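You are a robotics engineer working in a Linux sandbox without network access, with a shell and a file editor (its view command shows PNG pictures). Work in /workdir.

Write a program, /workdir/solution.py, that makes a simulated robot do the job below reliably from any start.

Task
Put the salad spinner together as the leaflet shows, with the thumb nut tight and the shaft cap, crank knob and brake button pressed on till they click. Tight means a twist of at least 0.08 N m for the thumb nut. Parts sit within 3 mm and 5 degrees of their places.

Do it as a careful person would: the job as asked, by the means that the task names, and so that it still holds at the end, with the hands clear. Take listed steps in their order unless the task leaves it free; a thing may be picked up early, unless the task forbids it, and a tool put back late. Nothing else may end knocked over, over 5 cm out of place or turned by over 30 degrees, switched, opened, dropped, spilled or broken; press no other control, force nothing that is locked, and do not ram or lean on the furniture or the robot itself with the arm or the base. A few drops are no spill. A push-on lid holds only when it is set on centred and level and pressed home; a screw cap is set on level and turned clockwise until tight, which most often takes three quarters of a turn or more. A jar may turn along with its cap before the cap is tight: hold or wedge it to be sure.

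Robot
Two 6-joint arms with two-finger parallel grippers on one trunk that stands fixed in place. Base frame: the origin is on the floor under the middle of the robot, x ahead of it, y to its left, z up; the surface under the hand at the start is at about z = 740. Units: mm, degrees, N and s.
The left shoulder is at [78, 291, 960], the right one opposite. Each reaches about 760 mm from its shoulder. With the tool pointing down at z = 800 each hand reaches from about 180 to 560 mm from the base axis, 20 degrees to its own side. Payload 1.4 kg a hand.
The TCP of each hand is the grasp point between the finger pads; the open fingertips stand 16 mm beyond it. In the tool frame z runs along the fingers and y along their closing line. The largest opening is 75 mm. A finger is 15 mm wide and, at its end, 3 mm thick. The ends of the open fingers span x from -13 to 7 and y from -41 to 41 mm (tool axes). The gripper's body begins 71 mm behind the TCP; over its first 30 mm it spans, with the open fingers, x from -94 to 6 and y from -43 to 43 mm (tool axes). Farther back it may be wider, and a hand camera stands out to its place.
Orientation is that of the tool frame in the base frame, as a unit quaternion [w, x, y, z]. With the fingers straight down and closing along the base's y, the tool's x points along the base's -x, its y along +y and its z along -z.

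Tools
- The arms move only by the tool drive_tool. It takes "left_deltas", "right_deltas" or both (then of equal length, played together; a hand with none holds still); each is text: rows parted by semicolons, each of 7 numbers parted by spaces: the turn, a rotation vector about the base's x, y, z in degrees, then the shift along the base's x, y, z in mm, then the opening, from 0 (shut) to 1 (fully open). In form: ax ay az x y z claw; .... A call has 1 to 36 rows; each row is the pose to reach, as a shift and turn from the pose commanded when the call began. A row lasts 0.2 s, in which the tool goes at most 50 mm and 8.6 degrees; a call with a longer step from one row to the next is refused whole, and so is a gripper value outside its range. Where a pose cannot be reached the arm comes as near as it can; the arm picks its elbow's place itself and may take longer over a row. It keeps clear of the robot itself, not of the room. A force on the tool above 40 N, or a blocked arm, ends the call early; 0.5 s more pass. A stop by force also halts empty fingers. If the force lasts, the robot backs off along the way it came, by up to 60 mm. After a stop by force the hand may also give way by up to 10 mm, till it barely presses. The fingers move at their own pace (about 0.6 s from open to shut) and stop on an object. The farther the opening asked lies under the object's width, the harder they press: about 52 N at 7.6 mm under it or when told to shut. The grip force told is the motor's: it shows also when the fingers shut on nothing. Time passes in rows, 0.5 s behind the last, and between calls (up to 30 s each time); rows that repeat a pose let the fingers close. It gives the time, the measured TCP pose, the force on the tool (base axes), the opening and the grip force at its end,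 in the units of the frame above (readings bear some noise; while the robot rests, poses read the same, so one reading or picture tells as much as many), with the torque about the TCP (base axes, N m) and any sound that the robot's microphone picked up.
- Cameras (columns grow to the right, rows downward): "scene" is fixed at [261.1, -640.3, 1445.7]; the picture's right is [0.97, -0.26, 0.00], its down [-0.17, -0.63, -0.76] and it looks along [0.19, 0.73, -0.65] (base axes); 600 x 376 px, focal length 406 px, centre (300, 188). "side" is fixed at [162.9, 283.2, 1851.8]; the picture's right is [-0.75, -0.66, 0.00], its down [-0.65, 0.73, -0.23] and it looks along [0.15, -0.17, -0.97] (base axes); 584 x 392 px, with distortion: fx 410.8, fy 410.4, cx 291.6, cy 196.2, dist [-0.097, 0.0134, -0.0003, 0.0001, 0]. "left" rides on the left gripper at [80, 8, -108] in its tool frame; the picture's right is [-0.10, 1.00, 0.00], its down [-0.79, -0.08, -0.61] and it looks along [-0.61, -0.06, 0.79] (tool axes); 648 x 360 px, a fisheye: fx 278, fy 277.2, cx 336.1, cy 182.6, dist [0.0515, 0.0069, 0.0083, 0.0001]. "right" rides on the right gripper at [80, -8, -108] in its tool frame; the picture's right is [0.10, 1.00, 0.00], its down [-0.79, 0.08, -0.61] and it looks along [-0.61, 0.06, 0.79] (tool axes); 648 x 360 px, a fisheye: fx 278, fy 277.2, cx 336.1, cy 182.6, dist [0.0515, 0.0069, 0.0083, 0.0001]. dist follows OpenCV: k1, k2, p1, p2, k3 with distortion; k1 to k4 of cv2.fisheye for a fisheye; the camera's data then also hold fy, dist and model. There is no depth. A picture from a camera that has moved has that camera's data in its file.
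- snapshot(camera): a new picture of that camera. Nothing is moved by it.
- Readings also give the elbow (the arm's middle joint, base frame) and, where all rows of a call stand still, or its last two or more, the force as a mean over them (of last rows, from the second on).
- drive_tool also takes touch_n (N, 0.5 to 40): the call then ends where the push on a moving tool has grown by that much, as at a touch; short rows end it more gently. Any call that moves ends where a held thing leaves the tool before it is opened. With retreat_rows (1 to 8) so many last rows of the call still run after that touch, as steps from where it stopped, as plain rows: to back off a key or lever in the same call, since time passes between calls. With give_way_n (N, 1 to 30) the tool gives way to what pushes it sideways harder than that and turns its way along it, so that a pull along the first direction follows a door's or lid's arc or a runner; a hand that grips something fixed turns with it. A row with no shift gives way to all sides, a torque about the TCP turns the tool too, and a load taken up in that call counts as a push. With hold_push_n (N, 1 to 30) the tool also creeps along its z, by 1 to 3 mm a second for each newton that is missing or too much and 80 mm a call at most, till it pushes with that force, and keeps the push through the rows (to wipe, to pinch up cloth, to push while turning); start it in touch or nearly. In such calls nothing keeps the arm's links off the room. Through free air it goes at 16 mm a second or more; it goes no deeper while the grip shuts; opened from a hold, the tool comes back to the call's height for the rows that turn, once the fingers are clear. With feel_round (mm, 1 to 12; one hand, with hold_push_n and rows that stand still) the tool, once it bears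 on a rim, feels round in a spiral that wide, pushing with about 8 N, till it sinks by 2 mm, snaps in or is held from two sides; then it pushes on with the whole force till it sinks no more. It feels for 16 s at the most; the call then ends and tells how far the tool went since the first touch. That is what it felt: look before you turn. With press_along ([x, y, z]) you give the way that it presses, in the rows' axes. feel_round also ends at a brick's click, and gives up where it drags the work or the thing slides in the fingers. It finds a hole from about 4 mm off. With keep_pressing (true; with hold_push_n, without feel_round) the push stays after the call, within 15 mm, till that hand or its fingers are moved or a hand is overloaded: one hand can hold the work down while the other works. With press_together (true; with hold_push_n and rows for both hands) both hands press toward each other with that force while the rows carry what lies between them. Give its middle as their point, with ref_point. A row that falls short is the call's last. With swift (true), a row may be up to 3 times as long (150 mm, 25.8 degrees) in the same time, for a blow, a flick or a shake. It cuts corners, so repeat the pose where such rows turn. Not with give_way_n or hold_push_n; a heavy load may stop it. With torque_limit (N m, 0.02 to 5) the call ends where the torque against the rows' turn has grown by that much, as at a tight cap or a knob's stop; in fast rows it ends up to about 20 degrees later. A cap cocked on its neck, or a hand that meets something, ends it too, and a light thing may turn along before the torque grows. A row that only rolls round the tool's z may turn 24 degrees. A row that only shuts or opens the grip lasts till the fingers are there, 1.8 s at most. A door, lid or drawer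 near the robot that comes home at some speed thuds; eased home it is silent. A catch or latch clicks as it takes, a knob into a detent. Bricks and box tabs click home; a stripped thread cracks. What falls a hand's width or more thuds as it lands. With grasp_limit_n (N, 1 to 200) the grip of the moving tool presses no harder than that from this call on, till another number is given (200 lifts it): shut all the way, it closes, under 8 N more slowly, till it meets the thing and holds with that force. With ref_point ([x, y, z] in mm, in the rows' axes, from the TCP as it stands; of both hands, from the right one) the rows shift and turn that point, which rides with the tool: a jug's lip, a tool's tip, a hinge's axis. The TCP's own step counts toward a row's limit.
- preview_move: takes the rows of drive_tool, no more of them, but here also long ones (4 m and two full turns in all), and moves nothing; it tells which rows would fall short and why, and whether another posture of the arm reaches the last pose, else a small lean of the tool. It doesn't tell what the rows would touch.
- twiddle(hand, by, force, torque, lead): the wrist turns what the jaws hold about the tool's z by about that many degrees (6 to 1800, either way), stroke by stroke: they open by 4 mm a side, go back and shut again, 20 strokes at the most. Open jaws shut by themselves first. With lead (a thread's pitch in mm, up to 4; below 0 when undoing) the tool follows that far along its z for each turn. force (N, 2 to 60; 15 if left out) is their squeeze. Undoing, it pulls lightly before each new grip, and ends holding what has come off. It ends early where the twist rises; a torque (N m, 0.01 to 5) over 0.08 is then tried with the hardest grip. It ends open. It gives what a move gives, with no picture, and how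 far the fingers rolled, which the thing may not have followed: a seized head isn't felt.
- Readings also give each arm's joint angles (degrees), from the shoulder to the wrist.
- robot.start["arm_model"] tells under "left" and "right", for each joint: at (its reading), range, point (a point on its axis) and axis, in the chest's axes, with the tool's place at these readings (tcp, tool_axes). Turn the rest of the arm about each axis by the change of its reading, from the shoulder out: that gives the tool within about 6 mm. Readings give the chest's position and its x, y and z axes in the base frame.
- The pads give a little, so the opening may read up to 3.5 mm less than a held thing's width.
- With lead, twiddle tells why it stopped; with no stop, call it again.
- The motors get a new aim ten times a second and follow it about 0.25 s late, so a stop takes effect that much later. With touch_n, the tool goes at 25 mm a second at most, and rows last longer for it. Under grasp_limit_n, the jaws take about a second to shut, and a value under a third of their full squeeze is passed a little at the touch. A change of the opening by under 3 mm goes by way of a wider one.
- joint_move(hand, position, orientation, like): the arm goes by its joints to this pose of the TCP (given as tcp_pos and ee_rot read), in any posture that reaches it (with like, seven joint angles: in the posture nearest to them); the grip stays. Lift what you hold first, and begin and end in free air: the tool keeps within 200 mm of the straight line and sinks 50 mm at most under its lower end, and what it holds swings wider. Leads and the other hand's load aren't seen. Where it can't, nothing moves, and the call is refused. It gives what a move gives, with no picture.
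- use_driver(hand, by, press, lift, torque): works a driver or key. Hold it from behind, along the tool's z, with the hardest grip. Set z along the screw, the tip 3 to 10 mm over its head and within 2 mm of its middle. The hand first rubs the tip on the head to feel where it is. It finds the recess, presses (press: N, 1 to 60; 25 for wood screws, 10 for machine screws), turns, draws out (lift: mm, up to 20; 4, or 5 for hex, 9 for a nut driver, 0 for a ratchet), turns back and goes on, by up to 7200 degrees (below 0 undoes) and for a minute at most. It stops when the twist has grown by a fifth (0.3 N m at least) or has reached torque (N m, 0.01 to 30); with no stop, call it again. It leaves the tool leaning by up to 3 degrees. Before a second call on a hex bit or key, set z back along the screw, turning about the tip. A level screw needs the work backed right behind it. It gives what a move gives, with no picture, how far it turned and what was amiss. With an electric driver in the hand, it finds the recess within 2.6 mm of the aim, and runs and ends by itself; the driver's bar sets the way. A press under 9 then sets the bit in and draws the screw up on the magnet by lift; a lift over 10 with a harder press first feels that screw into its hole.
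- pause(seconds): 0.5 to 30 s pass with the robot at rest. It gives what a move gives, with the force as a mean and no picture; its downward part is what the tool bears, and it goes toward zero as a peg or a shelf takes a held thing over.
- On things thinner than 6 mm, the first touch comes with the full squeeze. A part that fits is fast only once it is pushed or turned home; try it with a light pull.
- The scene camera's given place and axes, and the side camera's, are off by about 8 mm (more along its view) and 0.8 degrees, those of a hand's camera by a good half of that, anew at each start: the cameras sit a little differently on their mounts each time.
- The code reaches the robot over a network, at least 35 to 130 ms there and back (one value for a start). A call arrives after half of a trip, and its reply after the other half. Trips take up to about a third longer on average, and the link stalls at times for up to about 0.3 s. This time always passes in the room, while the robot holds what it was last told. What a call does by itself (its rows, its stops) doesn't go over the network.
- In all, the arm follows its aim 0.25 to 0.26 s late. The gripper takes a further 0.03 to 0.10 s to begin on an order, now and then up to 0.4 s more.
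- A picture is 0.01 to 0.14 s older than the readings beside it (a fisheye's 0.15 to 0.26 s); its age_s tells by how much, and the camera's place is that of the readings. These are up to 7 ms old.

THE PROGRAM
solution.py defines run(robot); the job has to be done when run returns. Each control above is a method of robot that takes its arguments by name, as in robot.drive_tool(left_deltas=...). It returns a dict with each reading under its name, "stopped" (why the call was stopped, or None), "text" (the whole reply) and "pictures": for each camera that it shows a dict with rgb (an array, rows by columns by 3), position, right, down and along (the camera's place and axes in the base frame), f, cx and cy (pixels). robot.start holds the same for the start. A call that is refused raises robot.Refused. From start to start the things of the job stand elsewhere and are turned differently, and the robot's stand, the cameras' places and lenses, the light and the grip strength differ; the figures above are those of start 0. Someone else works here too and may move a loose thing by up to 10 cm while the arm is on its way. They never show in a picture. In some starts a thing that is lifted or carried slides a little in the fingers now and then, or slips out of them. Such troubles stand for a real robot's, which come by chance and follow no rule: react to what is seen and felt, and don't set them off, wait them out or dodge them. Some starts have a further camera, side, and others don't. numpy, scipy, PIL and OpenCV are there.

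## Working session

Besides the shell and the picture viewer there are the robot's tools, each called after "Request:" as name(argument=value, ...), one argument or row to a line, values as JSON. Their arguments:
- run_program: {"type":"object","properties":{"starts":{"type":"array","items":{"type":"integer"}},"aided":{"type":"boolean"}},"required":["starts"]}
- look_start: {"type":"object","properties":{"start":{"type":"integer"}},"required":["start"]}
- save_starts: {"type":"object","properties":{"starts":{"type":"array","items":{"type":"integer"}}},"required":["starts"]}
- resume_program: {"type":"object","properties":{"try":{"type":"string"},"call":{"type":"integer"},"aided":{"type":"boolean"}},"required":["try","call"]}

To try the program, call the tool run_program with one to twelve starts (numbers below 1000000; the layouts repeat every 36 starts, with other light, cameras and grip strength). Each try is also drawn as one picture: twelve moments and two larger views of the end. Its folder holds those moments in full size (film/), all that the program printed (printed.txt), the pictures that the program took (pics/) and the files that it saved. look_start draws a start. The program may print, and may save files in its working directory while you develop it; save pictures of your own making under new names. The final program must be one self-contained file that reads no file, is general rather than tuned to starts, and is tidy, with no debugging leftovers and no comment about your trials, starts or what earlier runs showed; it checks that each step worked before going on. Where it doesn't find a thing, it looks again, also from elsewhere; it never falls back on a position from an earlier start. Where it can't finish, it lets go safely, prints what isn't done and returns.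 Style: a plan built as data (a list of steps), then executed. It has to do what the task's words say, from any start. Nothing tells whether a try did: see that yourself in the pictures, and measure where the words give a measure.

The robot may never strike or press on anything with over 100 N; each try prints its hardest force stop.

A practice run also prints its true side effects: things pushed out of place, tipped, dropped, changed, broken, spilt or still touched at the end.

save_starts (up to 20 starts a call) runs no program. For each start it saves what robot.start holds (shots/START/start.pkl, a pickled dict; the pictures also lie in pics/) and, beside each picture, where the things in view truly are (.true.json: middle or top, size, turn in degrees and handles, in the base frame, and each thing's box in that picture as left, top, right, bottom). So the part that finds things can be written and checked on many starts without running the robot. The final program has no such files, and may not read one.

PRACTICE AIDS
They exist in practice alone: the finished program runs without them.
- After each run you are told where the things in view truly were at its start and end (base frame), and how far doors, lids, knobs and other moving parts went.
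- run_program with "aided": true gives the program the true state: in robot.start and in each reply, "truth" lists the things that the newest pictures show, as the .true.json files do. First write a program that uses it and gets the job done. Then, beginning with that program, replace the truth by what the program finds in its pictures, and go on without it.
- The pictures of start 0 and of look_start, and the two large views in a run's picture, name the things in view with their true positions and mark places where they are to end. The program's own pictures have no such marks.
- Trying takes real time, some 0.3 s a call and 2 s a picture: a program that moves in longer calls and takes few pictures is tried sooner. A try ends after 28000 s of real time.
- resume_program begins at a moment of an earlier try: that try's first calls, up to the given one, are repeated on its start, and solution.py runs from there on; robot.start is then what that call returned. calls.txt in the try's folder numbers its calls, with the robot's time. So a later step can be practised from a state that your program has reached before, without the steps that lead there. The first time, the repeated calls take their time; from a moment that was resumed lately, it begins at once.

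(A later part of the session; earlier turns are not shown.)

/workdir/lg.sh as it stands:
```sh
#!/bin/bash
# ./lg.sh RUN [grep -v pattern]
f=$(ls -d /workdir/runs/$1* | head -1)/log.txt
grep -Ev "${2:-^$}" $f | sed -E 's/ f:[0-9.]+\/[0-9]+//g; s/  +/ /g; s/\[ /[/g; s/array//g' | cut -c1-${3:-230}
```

```bash
cd /workdir
./lg.sh 037 "update|settled|checkpoint|search|watch|fingers|choose|torque_limit|stroke " 190 | sed -n 12,100p
```

```text
[24 51s] button E[414.8 46.6 757.9] y0 t0.2 T[422, 51, 753] y56 t37
[24 51s] move basket left last cost 3.09 site (0, 0, 42) pick [4. 55. 71. 12. 94. 1.] pitch 42 goal [637. 57. 761.] [23. 63. 54. 22. 90. -2.] pitch 42 tilt 0 yaw -23
[34 75s] took basket E[647. 262.7 831.3] y-0 t1.6 T[652, 267, 830] y-90 t1 w 20.00
[40 88s] in hand basket E[632.1 60.1 897.8] y-23 t1.6 T[636, 64, 897] y-113 t2 miss [-5.7 3. 99.4] | bowl E[637. 57.6 799.7] y-0 t0.3 T[642, 62, 799] y-90 t0
[45 97s] in hand basket E[637.1 56.9 842.1] y-23 t0.8 T[642, 61, 841] y-113 t1 miss [-0. -0.4 43.7] | bowl E[636.8 57.6 799.7] y-0 t0.2 T[642, 62, 799] y-90 t0
[47 103s] press 3 {} off [0.3 -1.2 -0. ] F [-2.2, 1.6, 1.6] w 20.00 T[642, 61, 798] y-113 t0
[52 110s] checked bowl basket E[636.6 57.4 798.4] y-23 t0.2 T[642, 61, 798] y-113 t0
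[52 110s] move disc left last cost 4.51 site (0, 0, 18) pick [-12. 31. 122. -9. 112. 24.] pitch 41 goal [637. 57. 829.] [22. 60. 49. 30. 90. -2.] pitch 42 tilt 0 yaw -68
[63 127s] took disc E[463.8 432.9 825.8] y-0 t1.0 T[469, 436, 823] y176 t1 w 10.90
[70 142s] in hand disc E[632. 57.7 882. ] y-68 t1.2 T[638, 62, 881] y108 t1 miss [-4.7 0.9 31.7] | bowl E[636.2 57. 799.7] y-0 t0.2 T[642, 62, 799] y-90 t0
[75 150s] in hand disc E[635.6 57.3 879.6] y-68 t0.3 T[642, 61, 879] y108 t0 miss [-0.7 0.3 29.4] | bowl E[636.2 57. 799.8] y-0 t0.2 T[642, 62, 799] y-90 t0
[77 157s] press 3 {} off [1.1 -0.9 0.1] F [0.4, 0.9, 2.4] w 10.90 T[644, 60, 850] y108 t0
[82 164s] checked bowl disc E[636.8 57.4 850.3] y-68 t0.2 T[642, 61, 850] y108 t0
[82 165s] move lid right last cost 31.32 site (-45.9, -20, 21) pick [5. 48. 97. -14. 62. -20.] pitch 51 goal [637. 57. 839.] [39. 61. 49. 17. 100. 13.] pitch 51 tilt 0 yaw -68
[92 181s] took lid E[642.4 -214.5 805.8] y-53 t2.0 T[649, -210, 804] y-52 t2 w 15.40
[98 195s] in hand lid E[632. 56.4 883.3] y-67 t2.4 T[632, 60, 891] y-67 t3 miss [-6. -1.4 22.8] | bowl E[637.1 57.5 799.8] y-0 t0.2 T[642, 62, 799] y-90 t0
[103 204s] in hand lid E[633.6 57.5 907.8] y-68 t1.1 T[637, 61, 908] y-67 t1 miss [-3.5 -0.4 47.3] | bowl E[637.1 57.5 799.8] y-0 t0.2 T[642, 62, 799] y-90 t0
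[107 212s] in hand lid E[637. 58.2 904.4] y-68 t0.1 T[641, 61, 904] y-67 t0 miss [-0.3 0.8 43.9] | bowl E[637.1 57.4 799.8] y-0 t0.2 T[642, 62, 799] y-90 t0
[109 219s] press 3 {} off [0.4 1.5 0. ] F [1.8, 2.0, 3.1] w 15.40 T[643, 62, 861] y-68 t0
[114 226s] checked bowl lid E[637.7 57.5 860.5] y-69 t0.2 T[643, 62, 860] y-68 t0
[121 242s] located gear E[497.4 15.9 758.8] y-29 t0.2 T[504, 20, 758] y26 t0
[121 243s] move gear left last cost 6.47 site (0, 0, 7.5) pick [33. 45. 100. -7. 94. 2.] pitch 42 goal [638. 56. 851.] [21. 61. 44. 34. 84. -9.] pitch 42 tilt 0 yaw -31
[134 265s] took gear E[497.8 13.4 793.8] y-29 t0.6 T[505, 17, 793] y26 t1 w 28.60
[140 277s] in hand gear E[638.1 54.9 913. ] y-33 t0.9 T[643, 59, 912] y23 t0 miss [0.8 -1.6 56. ] | disc E[637.2 56.6 850.5] y-68 t0.3 T[643, 62, 850] y108 t0
[148 292s] in hand gear E[638.1 58.4 883.8] y-34 t0.1 T[643, 63, 884] y23 t1 miss [0.9 1.9 26.8] | disc E[637.3 56.5 850.5] y-68 t0.3 T[643, 62, 850] y108 t0
[152 299s] in hand gear E[637.3 56.7 883.7] y-33 t0.4 T[642, 61, 883] y24 t1 miss [0. 0.2 26.7] | disc E[637.3 56.4 850.5] y-68 t0.3 T[643, 62, 850] y108 t0
[154 308s] press 3 {} off [1.6 -0.1 8.4] F [-0.5, 0.7, 2.9] w 28.60 T[644, 61, 866] y24 t2
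[155 315s] press 3 {} turn off [1.3 -0.4 -2.1] F [-8.9, 4.2, 1.2] w 28.60 T[644, 61, 856] y59 t0
[160 327s] checked disc gear E[637.9 55.3 857. ] y4 t0.3 T[643, 61, 856] y58 t0
[169 345s] hole cap 2 2.29 axis [-0. 0. 1.]
[169 345s] located cap E[516.9 180.1 759.8] y0 t0.3 T[523, 184, 760] y119 t0
[169 345s] move cap left last cost 6.33 site (0, 0, 8) pick [14. 38. 115. -14. 90. -2.] pitch 42 goal [637. 56. 864.] [23. 61. 42. 36. 95. 4.] pitch 42 tilt 0 yaw -1
[172 352s] hole cap 3 2.42 axis [0. 0. 1.]
[178 365s] took cap E[521.2 176.9 798.1] y-0 t0.5 T[526, 182, 798] y119 t0 w 18.60
[184 381s] in hand cap E[635.1 56.5 909.5] y-1 t2.3 T[640, 61, 909] y118 t1 miss [-2.8 0.5 38. ] | disc E[637.6 56. 850.5] y-68 t0.3 T[643, 61, 850] y109 t0
[192 398s] in hand cap E[638.7 56.6 887.7] y-1 t0.4 T[644, 61, 886] y118 t2 miss [1. 0.6 16.2] | disc E[637.6 56. 850.5] y-68 t0.3 T[643, 61, 850] y109 t0
[200 420s] press 3 {} off [3.5 -4. 7.1] F [1.8, -1.0, 2.5] w 18.60 T[646, 57, 879] y118 t4
[204 429s] in hand cap E[642.3 52.3 886.4] y-1 t1.9 T[647, 56, 886] y118 t4 miss [4.7 -4.1 14.9] | disc E[637.7 56.1 850.4] y-68 t0.3 T[644, 61, 850] y109 t0
[207 437s] in hand cap E[637.8 57.2 888.7] y-1 t0.4 T[643, 61, 888] y118 t1 miss [0. 1.1 17.2] | disc E[637.6 56.1 850.4] y-68 t0.3 T[644, 61, 850] y109 t0
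[213 465s] press 3 {} off [1. -0.4 0.5] F [0.2, 0.3, 3.9] w 18.60 T[644, 60, 872] y118 t2
[215 486s] reply ['heard: snap']
[215 486s] press 14 {'ff': 1} off [-1. 0.4 -0.4] F [-6.4, 3.1, -0.4] w 18.60 T[642, 61, 871] y118 t1
[219 495s] checked disc cap E[638. 56. 871.4] y-0 t0.3 T[644, 61, 871] y118 t0
[227 515s] pin 2 habit 0 lead 5.04 wheel E[438.5 -138.2 764.3] y121 t0.2 T[446, -133, 764] y135 t0
[227 515s] located wheel E[438.5 -138.2 764.3] y121 t0.2 T[446, -133, 764] y135 t0
[227 516s] move wheel left last cost 7.55 site (0, 0, 18) pick [46. 52. 92. -13. 80. -10.] pitch 51 goal [656. 14. 851.] [24. 62. 46. 22. 85. -6.] pitch 51 tilt 0 yaw 149
[234 535s] pin 3 habit 2.50 lead 1.59 wheel E[438.8 -137. 764. ] y135 t0.4 T[446, -133, 764] y135 t0
[242 551s] took wheel E[439.6 -137.4 799.7] y135 t0.3 T[448, -134, 799] y135 t0 w 17.20
[249 568s] in hand wheel E[655.1 13.3 915.7] y147 t0.6 T[660, 18, 915] y149 t1 miss [-0.3 -0.8 52.4] | lid E[638.1 57.1 860.6] y-68 t0.1 T[643, 61, 860] y-68 t0
[253 576s] in hand wheel E[656.1 16.1 900.2] y149 t1.4 T[662, 20, 899] y149 t0 miss [0.6 2.3 36.9] | lid E[638. 57. 860.6] y-68 t0.1 T[643, 61, 860] y-68 t0
[256 581s] in hand wheel E[654.6 13.3 902. ] y146 t0.3 T[660, 18, 902] y146 t1 miss [-0.5 -0.6 38.7] | lid E[637.9 56.9 860.6] y-68 t0.1 T[643, 61, 860] y-68 t0
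[261 597s] press 3 {} off [-0.1 -0.2 2.7] F [-0.2, 0.4, 0.3] w 17.20 T[661, 18, 866] y146 t1
[266 605s] checked lid wheel E[654.5 13.1 863.4] y146 t0.0 T[660, 18, 863] y146 t0
[274 623s] turned over nut
[274 623s] hole nut 2 1.01 axis [-0.02 -1. 0.01]
[274 623s] located nut E[512.2 -382.9 752.5] y-91 t89.2 T[521, -378, 752] y179 t88
[274 625s] move nut right relay cost 14.21 site (0, 0, 8.5) pick [-26. 73. 49. 68. 61. 65.] pitch 29 goal [456. -98. 757.] [33. 33. 120. -12. 111. 31.] pitch 42 tilt 18 yaw -3
[276 632s] hole nut 3 1.01 axis [-0.01 -1. 0.02]
[282 642s] took nut E[515.9 -383.1 793.2] y-70 t88.7 T[524, -379, 793] y-179 t88 w 23.00
[293 664s] hole nut 2 1.63 axis [-0. -0. 1.]
[293 664s] located nut E[456. -99.4 760.3] y-0 t0.0 T[464, -94, 760] y-107 t0
[293 664s] move nut left last cost 6.04 site (0, 0, 8.5) pick [44. 50. 98. -18. 90. -2.] pitch 51 goal [655. 13. 872.] [24. 62. 44. 24. 85. -6.] pitch 51 tilt 0 yaw 13
[300 680s] hole nut 3 1.73 axis [0. -0. 1.]
[305 688s] took nut E[457.7 -102.4 796.3] y-0 t0.1 T[465, -95, 795] y-108 t0 w 23.30
[311 703s] in hand nut E[652.1 12.1 908.7] y13 t1.3 T[658, 17, 908] y-95 t0 miss [-2.9 -1.2 28.3] | lid E[637.9 56.5 860.7] y-69 t0.1 T[643, 61, 860] y-68 t0
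[319 720s] in hand nut E[655.2 14.9 898.3] y13 t0.1 T[661, 20, 897] y-95 t1 miss [0.3 1.5 17.9] | lid E[638. 56.5 860.6] y-69 t0.1 T[643, 61, 860] y-68 t0
[323 736s] press 3 {} off [1.1 -0.5 6.4] F [-0.8, 0.2, 3.3] w 23.20 T[661, 19, 886] y-95 t0
[328 748s] checked lid nut E[656.7 14. 886.2] y15 t0.2 T[661, 19, 886] y-95 t0
[328 748s] strokes left 50.11 (36, 'pitch 51')
[328 748s] strokes right 49.78 (36, 'pitch 51')
[675 2189s] reply ['stopped in row 3 (right hand): the torque grew by the amount asked; the commanded pose is now the measured one']
[682 2217s] reply ['stopped in row 6 (right hand): the torque grew by the amount asked; the commanded pose is now the measured one']
[687 2229s] pin 0 habit 0 lead 0.00 wheel E[646.6 11.4 862.6] y140 t0.4 T[654, 16, 863] y140 t0
[690 2234s] pin 1 habit 0 lead 0.19 wheel E[646.6 11.6 862.7] y140 t0.4 T[654, 16, 863] y140 t0
[694 2244s] pin 2 habit 0 lead 11.23 wheel E[646.9 10.9 862.7] y140 t0.4 T[654, 16, 863] y140 t0
[700 2258s] hole knob 2 2.40 axis [-0. 0.01 1. ]
[700 2258s] located knob E[438.3 -359.2 768.5] y0 t0.3 T[447, -354, 768] y172 t0
[700 2259s] move knob right last cost 12.38 site (0, 0, 27) pick [-25. 28. 128. -1. 41. -58.] pitch 51 goal [628. 27. 862.] [33. 58. 49. 21. 104. 16.] pitch 51 tilt 0 yaw -33
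[704 2270s] hole knob 3 2.40 axis [-0. 0. 1.]
[708 2277s] took knob E[439.7 -357.3 800.8] y-0 t0.5 T[448, -354, 800] y171 t1 w 16.60
[714 2294s] pin 2 habit 2.50 lead 16.22 wheel E[647.5 10.6 862.7] y140 t0.4 T[654, 16, 863] y140 t0
[714 2294s] in hand knob E[623.8 25.3 916.5] y-33 t0.4 T[630, 30, 916] y139 t1 miss [-4.6 -1.6 38.8] | wheel E[647.5 10.6 862.7] y140 t0.4 T[654, 16, 863] y140 t0
[720 2307s] pin 2 habit 2.50 lead 11.48 wheel E[647.6 10.7 862.7] y140 t0.4 T[654, 16, 863] y140 t0
[720 2307s] in hand knob E[629.2 26.3 899.1] y-33 t0.3 T[635, 31, 899] y139 t1 miss [0.6 -0.5 21.3] | wheel E[647.6 10.7 862.7] y140 t0.4 T[654, 16, 863] y140 t0
[723 2320s] press 3 {} off [3.8 2.7 0.2] F [2.2, 3.0, 2.6] w 16.50 T[638, 35, 878] y139 t0
[725 2332s] reply ['heard: snap']
[725 2332s] press 14 {'ff': 1} off [4.2 0.7 -1.1] F [-6.0, -3.9, -0.5] w 16.50 T[637, 35, 877] y139 t1
[729 2342s] checked wheel knob E[629.8 30.8 877.1] y-32 t1.3 T[638, 34, 877] y135 t0
[741 2366s] checked None knob E[633.4 29.6 876.7] y-32 t1.2 T[638, 34, 877] y135 t0
```

```bash
cd /workdir && ./lg.sh 037 "checkpoint|settled" 230 | awk -F'[][ ]' '$2>=685 && $2<=800'
```

```text
[685 2225s] update ['r'] lid:0.85/129 wheel:0.57/103 gear:0.71/31 cap:0.58/40 nut:0.68/36
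[685 2225s] stroke 30.44 True dragged -3.63 above -0.29 share 0.68 nut E[647.5 11.9 879.8] y4 t1.1 T[654, 17, 880] y-104 t0 lid E[637.4 57.1 860.4] y-78 t0.4 T[643, 61, 860] y-77 t0 T [0.01, 0.01]
[687 2229s] pin 0 habit 0 lead 0.00 wheel E[646.6 11.4 862.6] y140 t0.4 T[654, 16, 863] y140 t0
[690 2234s] update ['r'] lid:0.80/110 basket:0.08/17 board:0.80/26 wheel:0.66/75 gear:0.60/19 cap:0.30/21 nut:0.72/47
[690 2234s] pin 1 habit 0 lead 0.19 wheel E[646.6 11.6 862.7] y140 t0.4 T[654, 16, 863] y140 t0
[694 2244s] update ['r'] lid:0.76/60 wheel:0.79/81 gear:0.73/29 cap:0.65/40 nut:0.56/47
[694 2244s] pin 2 habit 0 lead 11.23 wheel E[646.9 10.9 862.7] y140 t0.4 T[654, 16, 863] y140 t0
[697 2250s] update ['r'] lid:0.67/41 disc:0.15/28 basket:0.73/51 board:0.58/30 wheel:0.74/116 gear:0.71/27 cap:0.66/26 nut:0.71/47
[700 2257s] update ['r'] board:0.78/18
[700 2258s] choose knob 0.76 lead 0.48
[700 2258s] hole knob 2 2.40 axis [-0. 0.01 1. ]
[700 2258s] located knob E[438.3 -359.2 768.5] y0 t0.3 T[447, -354, 768] y172 t0
[700 2259s] move knob right last cost 12.38 site (0, 0, 27) pick [-25. 28. 128. -1. 41. -58.] pitch 51 goal [628. 27. 862.] [33. 58. 49. 21. 104. 16.] pitch 51 tilt 0 yaw -33
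[704 2269s] update ['r'] lid:0.55/11 disc:0.40/31 basket:0.61/79 board:0.59/92 knob:0.73/38
[704 2270s] hole knob 3 2.40 axis [-0. 0. 1.]
[707 2276s] fingers 0 16.60 tool [432.8 -362.4 786.4]
[708 2277s] took knob E[439.7 -357.3 800.8] y-0 t0.5 T[448, -354, 800] y171 t1 w 16.60
[712 2291s] watch 2 [578. 210.3 947.2] [9. 26. 92. 12. 89. -2.]
[714 2294s] update ['r', 'l'] lid:0.78/275 board:0.74/10 wheel:0.68/158 gear:0.67/46 cap:0.83/82 nut:0.74/92 basket:0.24/8
[714 2294s] pin 2 habit 2.50 lead 16.22 wheel E[647.5 10.6 862.7] y140 t0.4 T[654, 16, 863] y140 t0
[714 2294s] in hand knob E[623.8 25.3 916.5] y-33 t0.4 T[630, 30, 916] y139 t1 miss [-4.6 -1.6 38.8] | wheel E[647.5 10.6 862.7] y140 t0.4 T[654, 16, 863] y140 t0
[720 2307s] update ['r', 'l'] lid:0.81/266 board:0.74/10 wheel:0.67/156 gear:0.65/45 cap:0.80/82 nut:0.76/65 basket:0.16/8
[720 2307s] pin 2 habit 2.50 lead 11.48 wheel E[647.6 10.7 862.7] y140 t0.4 T[654, 16, 863] y140 t0
[720 2307s] in hand knob E[629.2 26.3 899.1] y-33 t0.3 T[635, 31, 899] y139 t1 miss [0.6 -0.5 21.3] | wheel E[647.6 10.7 862.7] y140 t0.4 T[654, 16, 863] y140 t0
[723 2320s] press 3 {} off [3.8 2.7 0.2] F [2.2, 3.0, 2.6] w 16.50 T[638, 35, 878] y139 t0
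[725 2332s] reply ['heard: snap']
[725 2332s] press 14 {'ff': 1} off [4.2 0.7 -1.1] F [-6.0, -3.9, -0.5] w 16.50 T[637, 35, 877] y139 t1
[729 2341s] update ['r', 'l'] lid:0.81/265 board:0.73/10 wheel:0.67/117 gear:0.51/45 cap:0.84/82 nut:0.65/70 basket:0.23/9
[729 2341s] choose knob 0.55 lead 0.37
[729 2342s] checked wheel knob E[629.8 30.8 877.1] y-32 t1.3 T[638, 34, 877] y135 t0
[741 2365s] update ['l', 'r'] lid:0.80/274 board:0.83/18 wheel:0.67/143 gear:0.54/50 cap:0.82/67 nut:0.68/74 basket:0.50/9
[741 2365s] choose knob 0.84 lead 0.84
[741 2366s] checked None knob E[633.4 29.6 876.7] y-32 t1.2 T[638, 34, 877] y135 t0
[741 2366s] move knob left last cost 9.56 site (0, 0, 27) pick [24. 55. 53. 25. 85. -8.] pitch 48 goal [629. 26. 862.] [24. 56. 51. 27. 84. -8.] pitch 47 tilt 0 yaw -33
[748 2380s] update ['l'] lid:0.75/84 board:0.77/11 wheel:0.54/68 gear:0.47/28 cap:0.76/40 nut:0.63/26 knob:0.72/38
[748 2380s] hole knob 3 0.61 axis [-0.02 0.01 1. ]
[752 2387s] fingers 0 16.80 tool [627.7 31.9 896.5]
[753 2390s] took knob E[623.6 32.3 895. ] y-32 t2.0 T[628, 37, 895] y136 t3 w 16.80
[756 2406s] watch 2 [559.5 -95.2 964.2] [14. 33. 74. 29. 54. -31.]
[758 2410s] search lid 2 [(0.2, ([778., 4., 752.])), (0.16, ([595., 136., 752.]))]
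[758 2410s] update ['l', 'r'] board:0.84/61
[758 2410s] TROUBLE the seat is not where it was
[763 2445s] update ['r'] board:0.89/32
[763 2445s] search lid 1 [(0.36, ([727., -74., 752.])), (0.21, ([778., 76., 752.]))]
[765 2452s] update ['r'] board:0.87/26
[765 2452s] search lid 2 [(0.26, ([738., -98., 752.])), (0.19, ([780., 76., 752.]))]
[765 2452s] search lid 1 [(0.31, ([753., -116., 752.])), (0.17, ([780., 16., 752.]))]
[765 2452s] search lid 2 [(0.26, ([739., -97., 752.])), (0.0, ([595., -274., 752.]))]
[765 2453s] choose bowl 0.00 lead 0.14
[767 2459s] update ['r'] board:0.73/41
[767 2459s] search lid 3 [(0.25, ([740., -99., 752.])), (0.14, ([779., 15., 752.]))]
[767 2459s] search lid 1 [(0.29, ([746., -159., 752.])), (0.2, ([779., -45., 752.]))]
[769 2464s] update ['r'] board:0.74/43
[769 2464s] search lid 3 [(0.3, ([743., -156., 752.])), (0.27, ([779., -42., 752.]))]
[769 2464s] search lid 3 [(0.26, ([739., -97., 752.])), (0.0, ([595., -274., 752.]))]
[769 2465s] choose bowl 0.00 lead 0.13
[771 2476s] update ['r']
[771 2476s] search lid 3 [(0.27, ([743., -75., 752.])), (0.21, ([740., -195., 752.]))]
[771 2476s] search lid 1 [(0.35, ([728., -75., 752.])), (0.09, ([776., 33., 752.]))]
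[771 2476s] search lid 3 [(0.26, ([739., -100., 752.])), (0.0, ([571., -232., 752.]))]
[771 2477s] choose bowl 0.00 lead 0.12
[773 2485s] update ['r']
[773 2485s] search lid 3 [(0.29, ([728., -75., 752.])), (0.2, ([773., 75., 752.]))]
[773 2485s] search lid 1 [(0.31, ([713., -57., 752.])), (0.19, ([764., 75., 752.]))]
[773 2486s] search lid 3 [(0.3, ([727., -76., 752.])), (0.0, ([571., -232., 752.]))]
[773 2486s] choose bowl 0.00 lead 0.13
[775 2498s] update ['r'] board:0.67/7
[775 2498s] search lid 3 [(0.28, ([725., -72., 752.])), (0.21, ([773., 75., 752.]))]
[775 2498s] search lid 1 [(0.3, ([746., -141., 752.])), (0.15, ([779., -27., 752.]))]
[777 2505s] update ['r']
[777 2506s] search lid 3 [(0.26, ([733., -85., 752.])), (0.09, ([751., -202., 752.]))]
[777 2506s] search lid 1 [(0.34, ([736., -94., 752.])), (0.0, ([601., -274., 752.]))]
[777 2506s] search lid 2 [(0.3, ([740., -131., 752.])), (0.0, ([578., -251., 752.]))]
[777 2506s] choose bowl 0.00 lead 0.13
[779 2513s] update ['r']
[779 2513s] search lid 3 [(0.34, ([741., -91., 752.])), (0.2, ([780., 44., 752.]))]
[779 2513s] search lid 3 [(0.34, ([740., -89., 752.])), (0.0, ([578., -251., 752.]))]
[779 2514s] choose bowl 0.00 lead 0.14
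[779 2514s] TROUBLE the bowl was not found
[781 2522s] update ['r'] board:0.68/7
[781 2522s] search lid 1 [(0.34, ([741., -103., 752.])), (0.14, ([780., 23., 752.]))]
[783 2527s] update ['r'] board:0.68/7
[783 2527s] search lid 2 [(0.39, ([741., -103., 752.])), (0.18, ([780., 23., 752.]))]
[783 2527s] search lid 2 [(0.39, ([743., -104., 752.])), (0.0, ([578., -251., 752.]))]
[783 2527s] choose bowl 0.00 lead 0.18
[785 2536s] update ['r']
[785 2536s] search lid 3 [(0.32, ([738., -100., 752.])), (0.19, ([780., 56., 752.]))]
[785 2536s] search lid 3 [(0.32, ([740., -101., 752.])), (0.0, ([578., -251., 752.]))]
[785 2537s] choose bowl 0.00 lead 0.13
[787 2547s] update ['r'] board:0.80/13
[787 2547s] search lid 3 [(0.29, ([750., -118., 752.])), (0.17, ([780., -1., 752.]))]
[787 2547s] search lid 1 [(0.31, ([756., -124., 752.])), (0.16, ([780., 11., 752.]))]
[787 2547s] search lid 3 [(0.29, ([749., -119., 752.])), (0.0, ([578., -251., 752.]))]
[787 2548s] choose bowl 0.00 lead 0.14
[789 2555s] update ['r'] board:0.78/13
[789 2555s] search lid 3 [(0.3, ([756., -124., 752.])), (0.19, ([780., -7., 752.]))]
[789 2555s] search lid 1 [(0.31, ([753., -121., 752.])), (0.16, ([780., 11., 752.]))]
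[789 2555s] search lid 3 [(0.3, ([755., -122., 752.])), (0.0, ([578., -251., 752.]))]
[789 2556s] choose bowl 0.00 lead 0.18
[791 2566s] update ['r']
[791 2566s] search lid 3 [(0.3, ([756., -124., 752.])), (0.19, ([780., -7., 752.]))]
[791 2566s] search lid 3 [(0.3, ([755., -122., 752.])), (0.0, ([578., -251., 752.]))]
[791 2567s] choose bowl 0.00 lead 0.19
[793 2573s] update ['r']
[793 2573s] search lid 3 [(0.28, ([732., -61., 752.])), (0.18, ([777., 56., 752.]))]
[793 2573s] search lid 1 [(0.33, ([726., -61., 752.])), (0.14, ([747., 56., 752.]))]
[793 2573s] search lid 3 [(0.28, ([731., -62., 752.])), (0.0, ([578., -251., 752.]))]
[793 2574s] choose bowl 0.00 lead 0.16
[795 2585s] update ['r'] board:0.72/38
[795 2585s] search lid 3 [(0.3, ([732., -61., 752.])), (0.16, ([777., 56., 752.]))]
[795 2585s] search lid 3 [(0.31, ([731., -62., 752.])), (0.0, ([578., -251., 752.]))]
[795 2585s] choose bowl 0.00 lead 0.14
[797 2595s] update ['r']
[797 2596s] search lid 3 [(0.25, ([738., -145., 752.])), (0.23, ([780., -34., 752.]))]
[797 2596s] search lid 1 [(0.3, ([744., -148., 752.])), (0.17, ([780., -34., 752.]))]
[797 2596s] TROUBLE the bowl was not found
```

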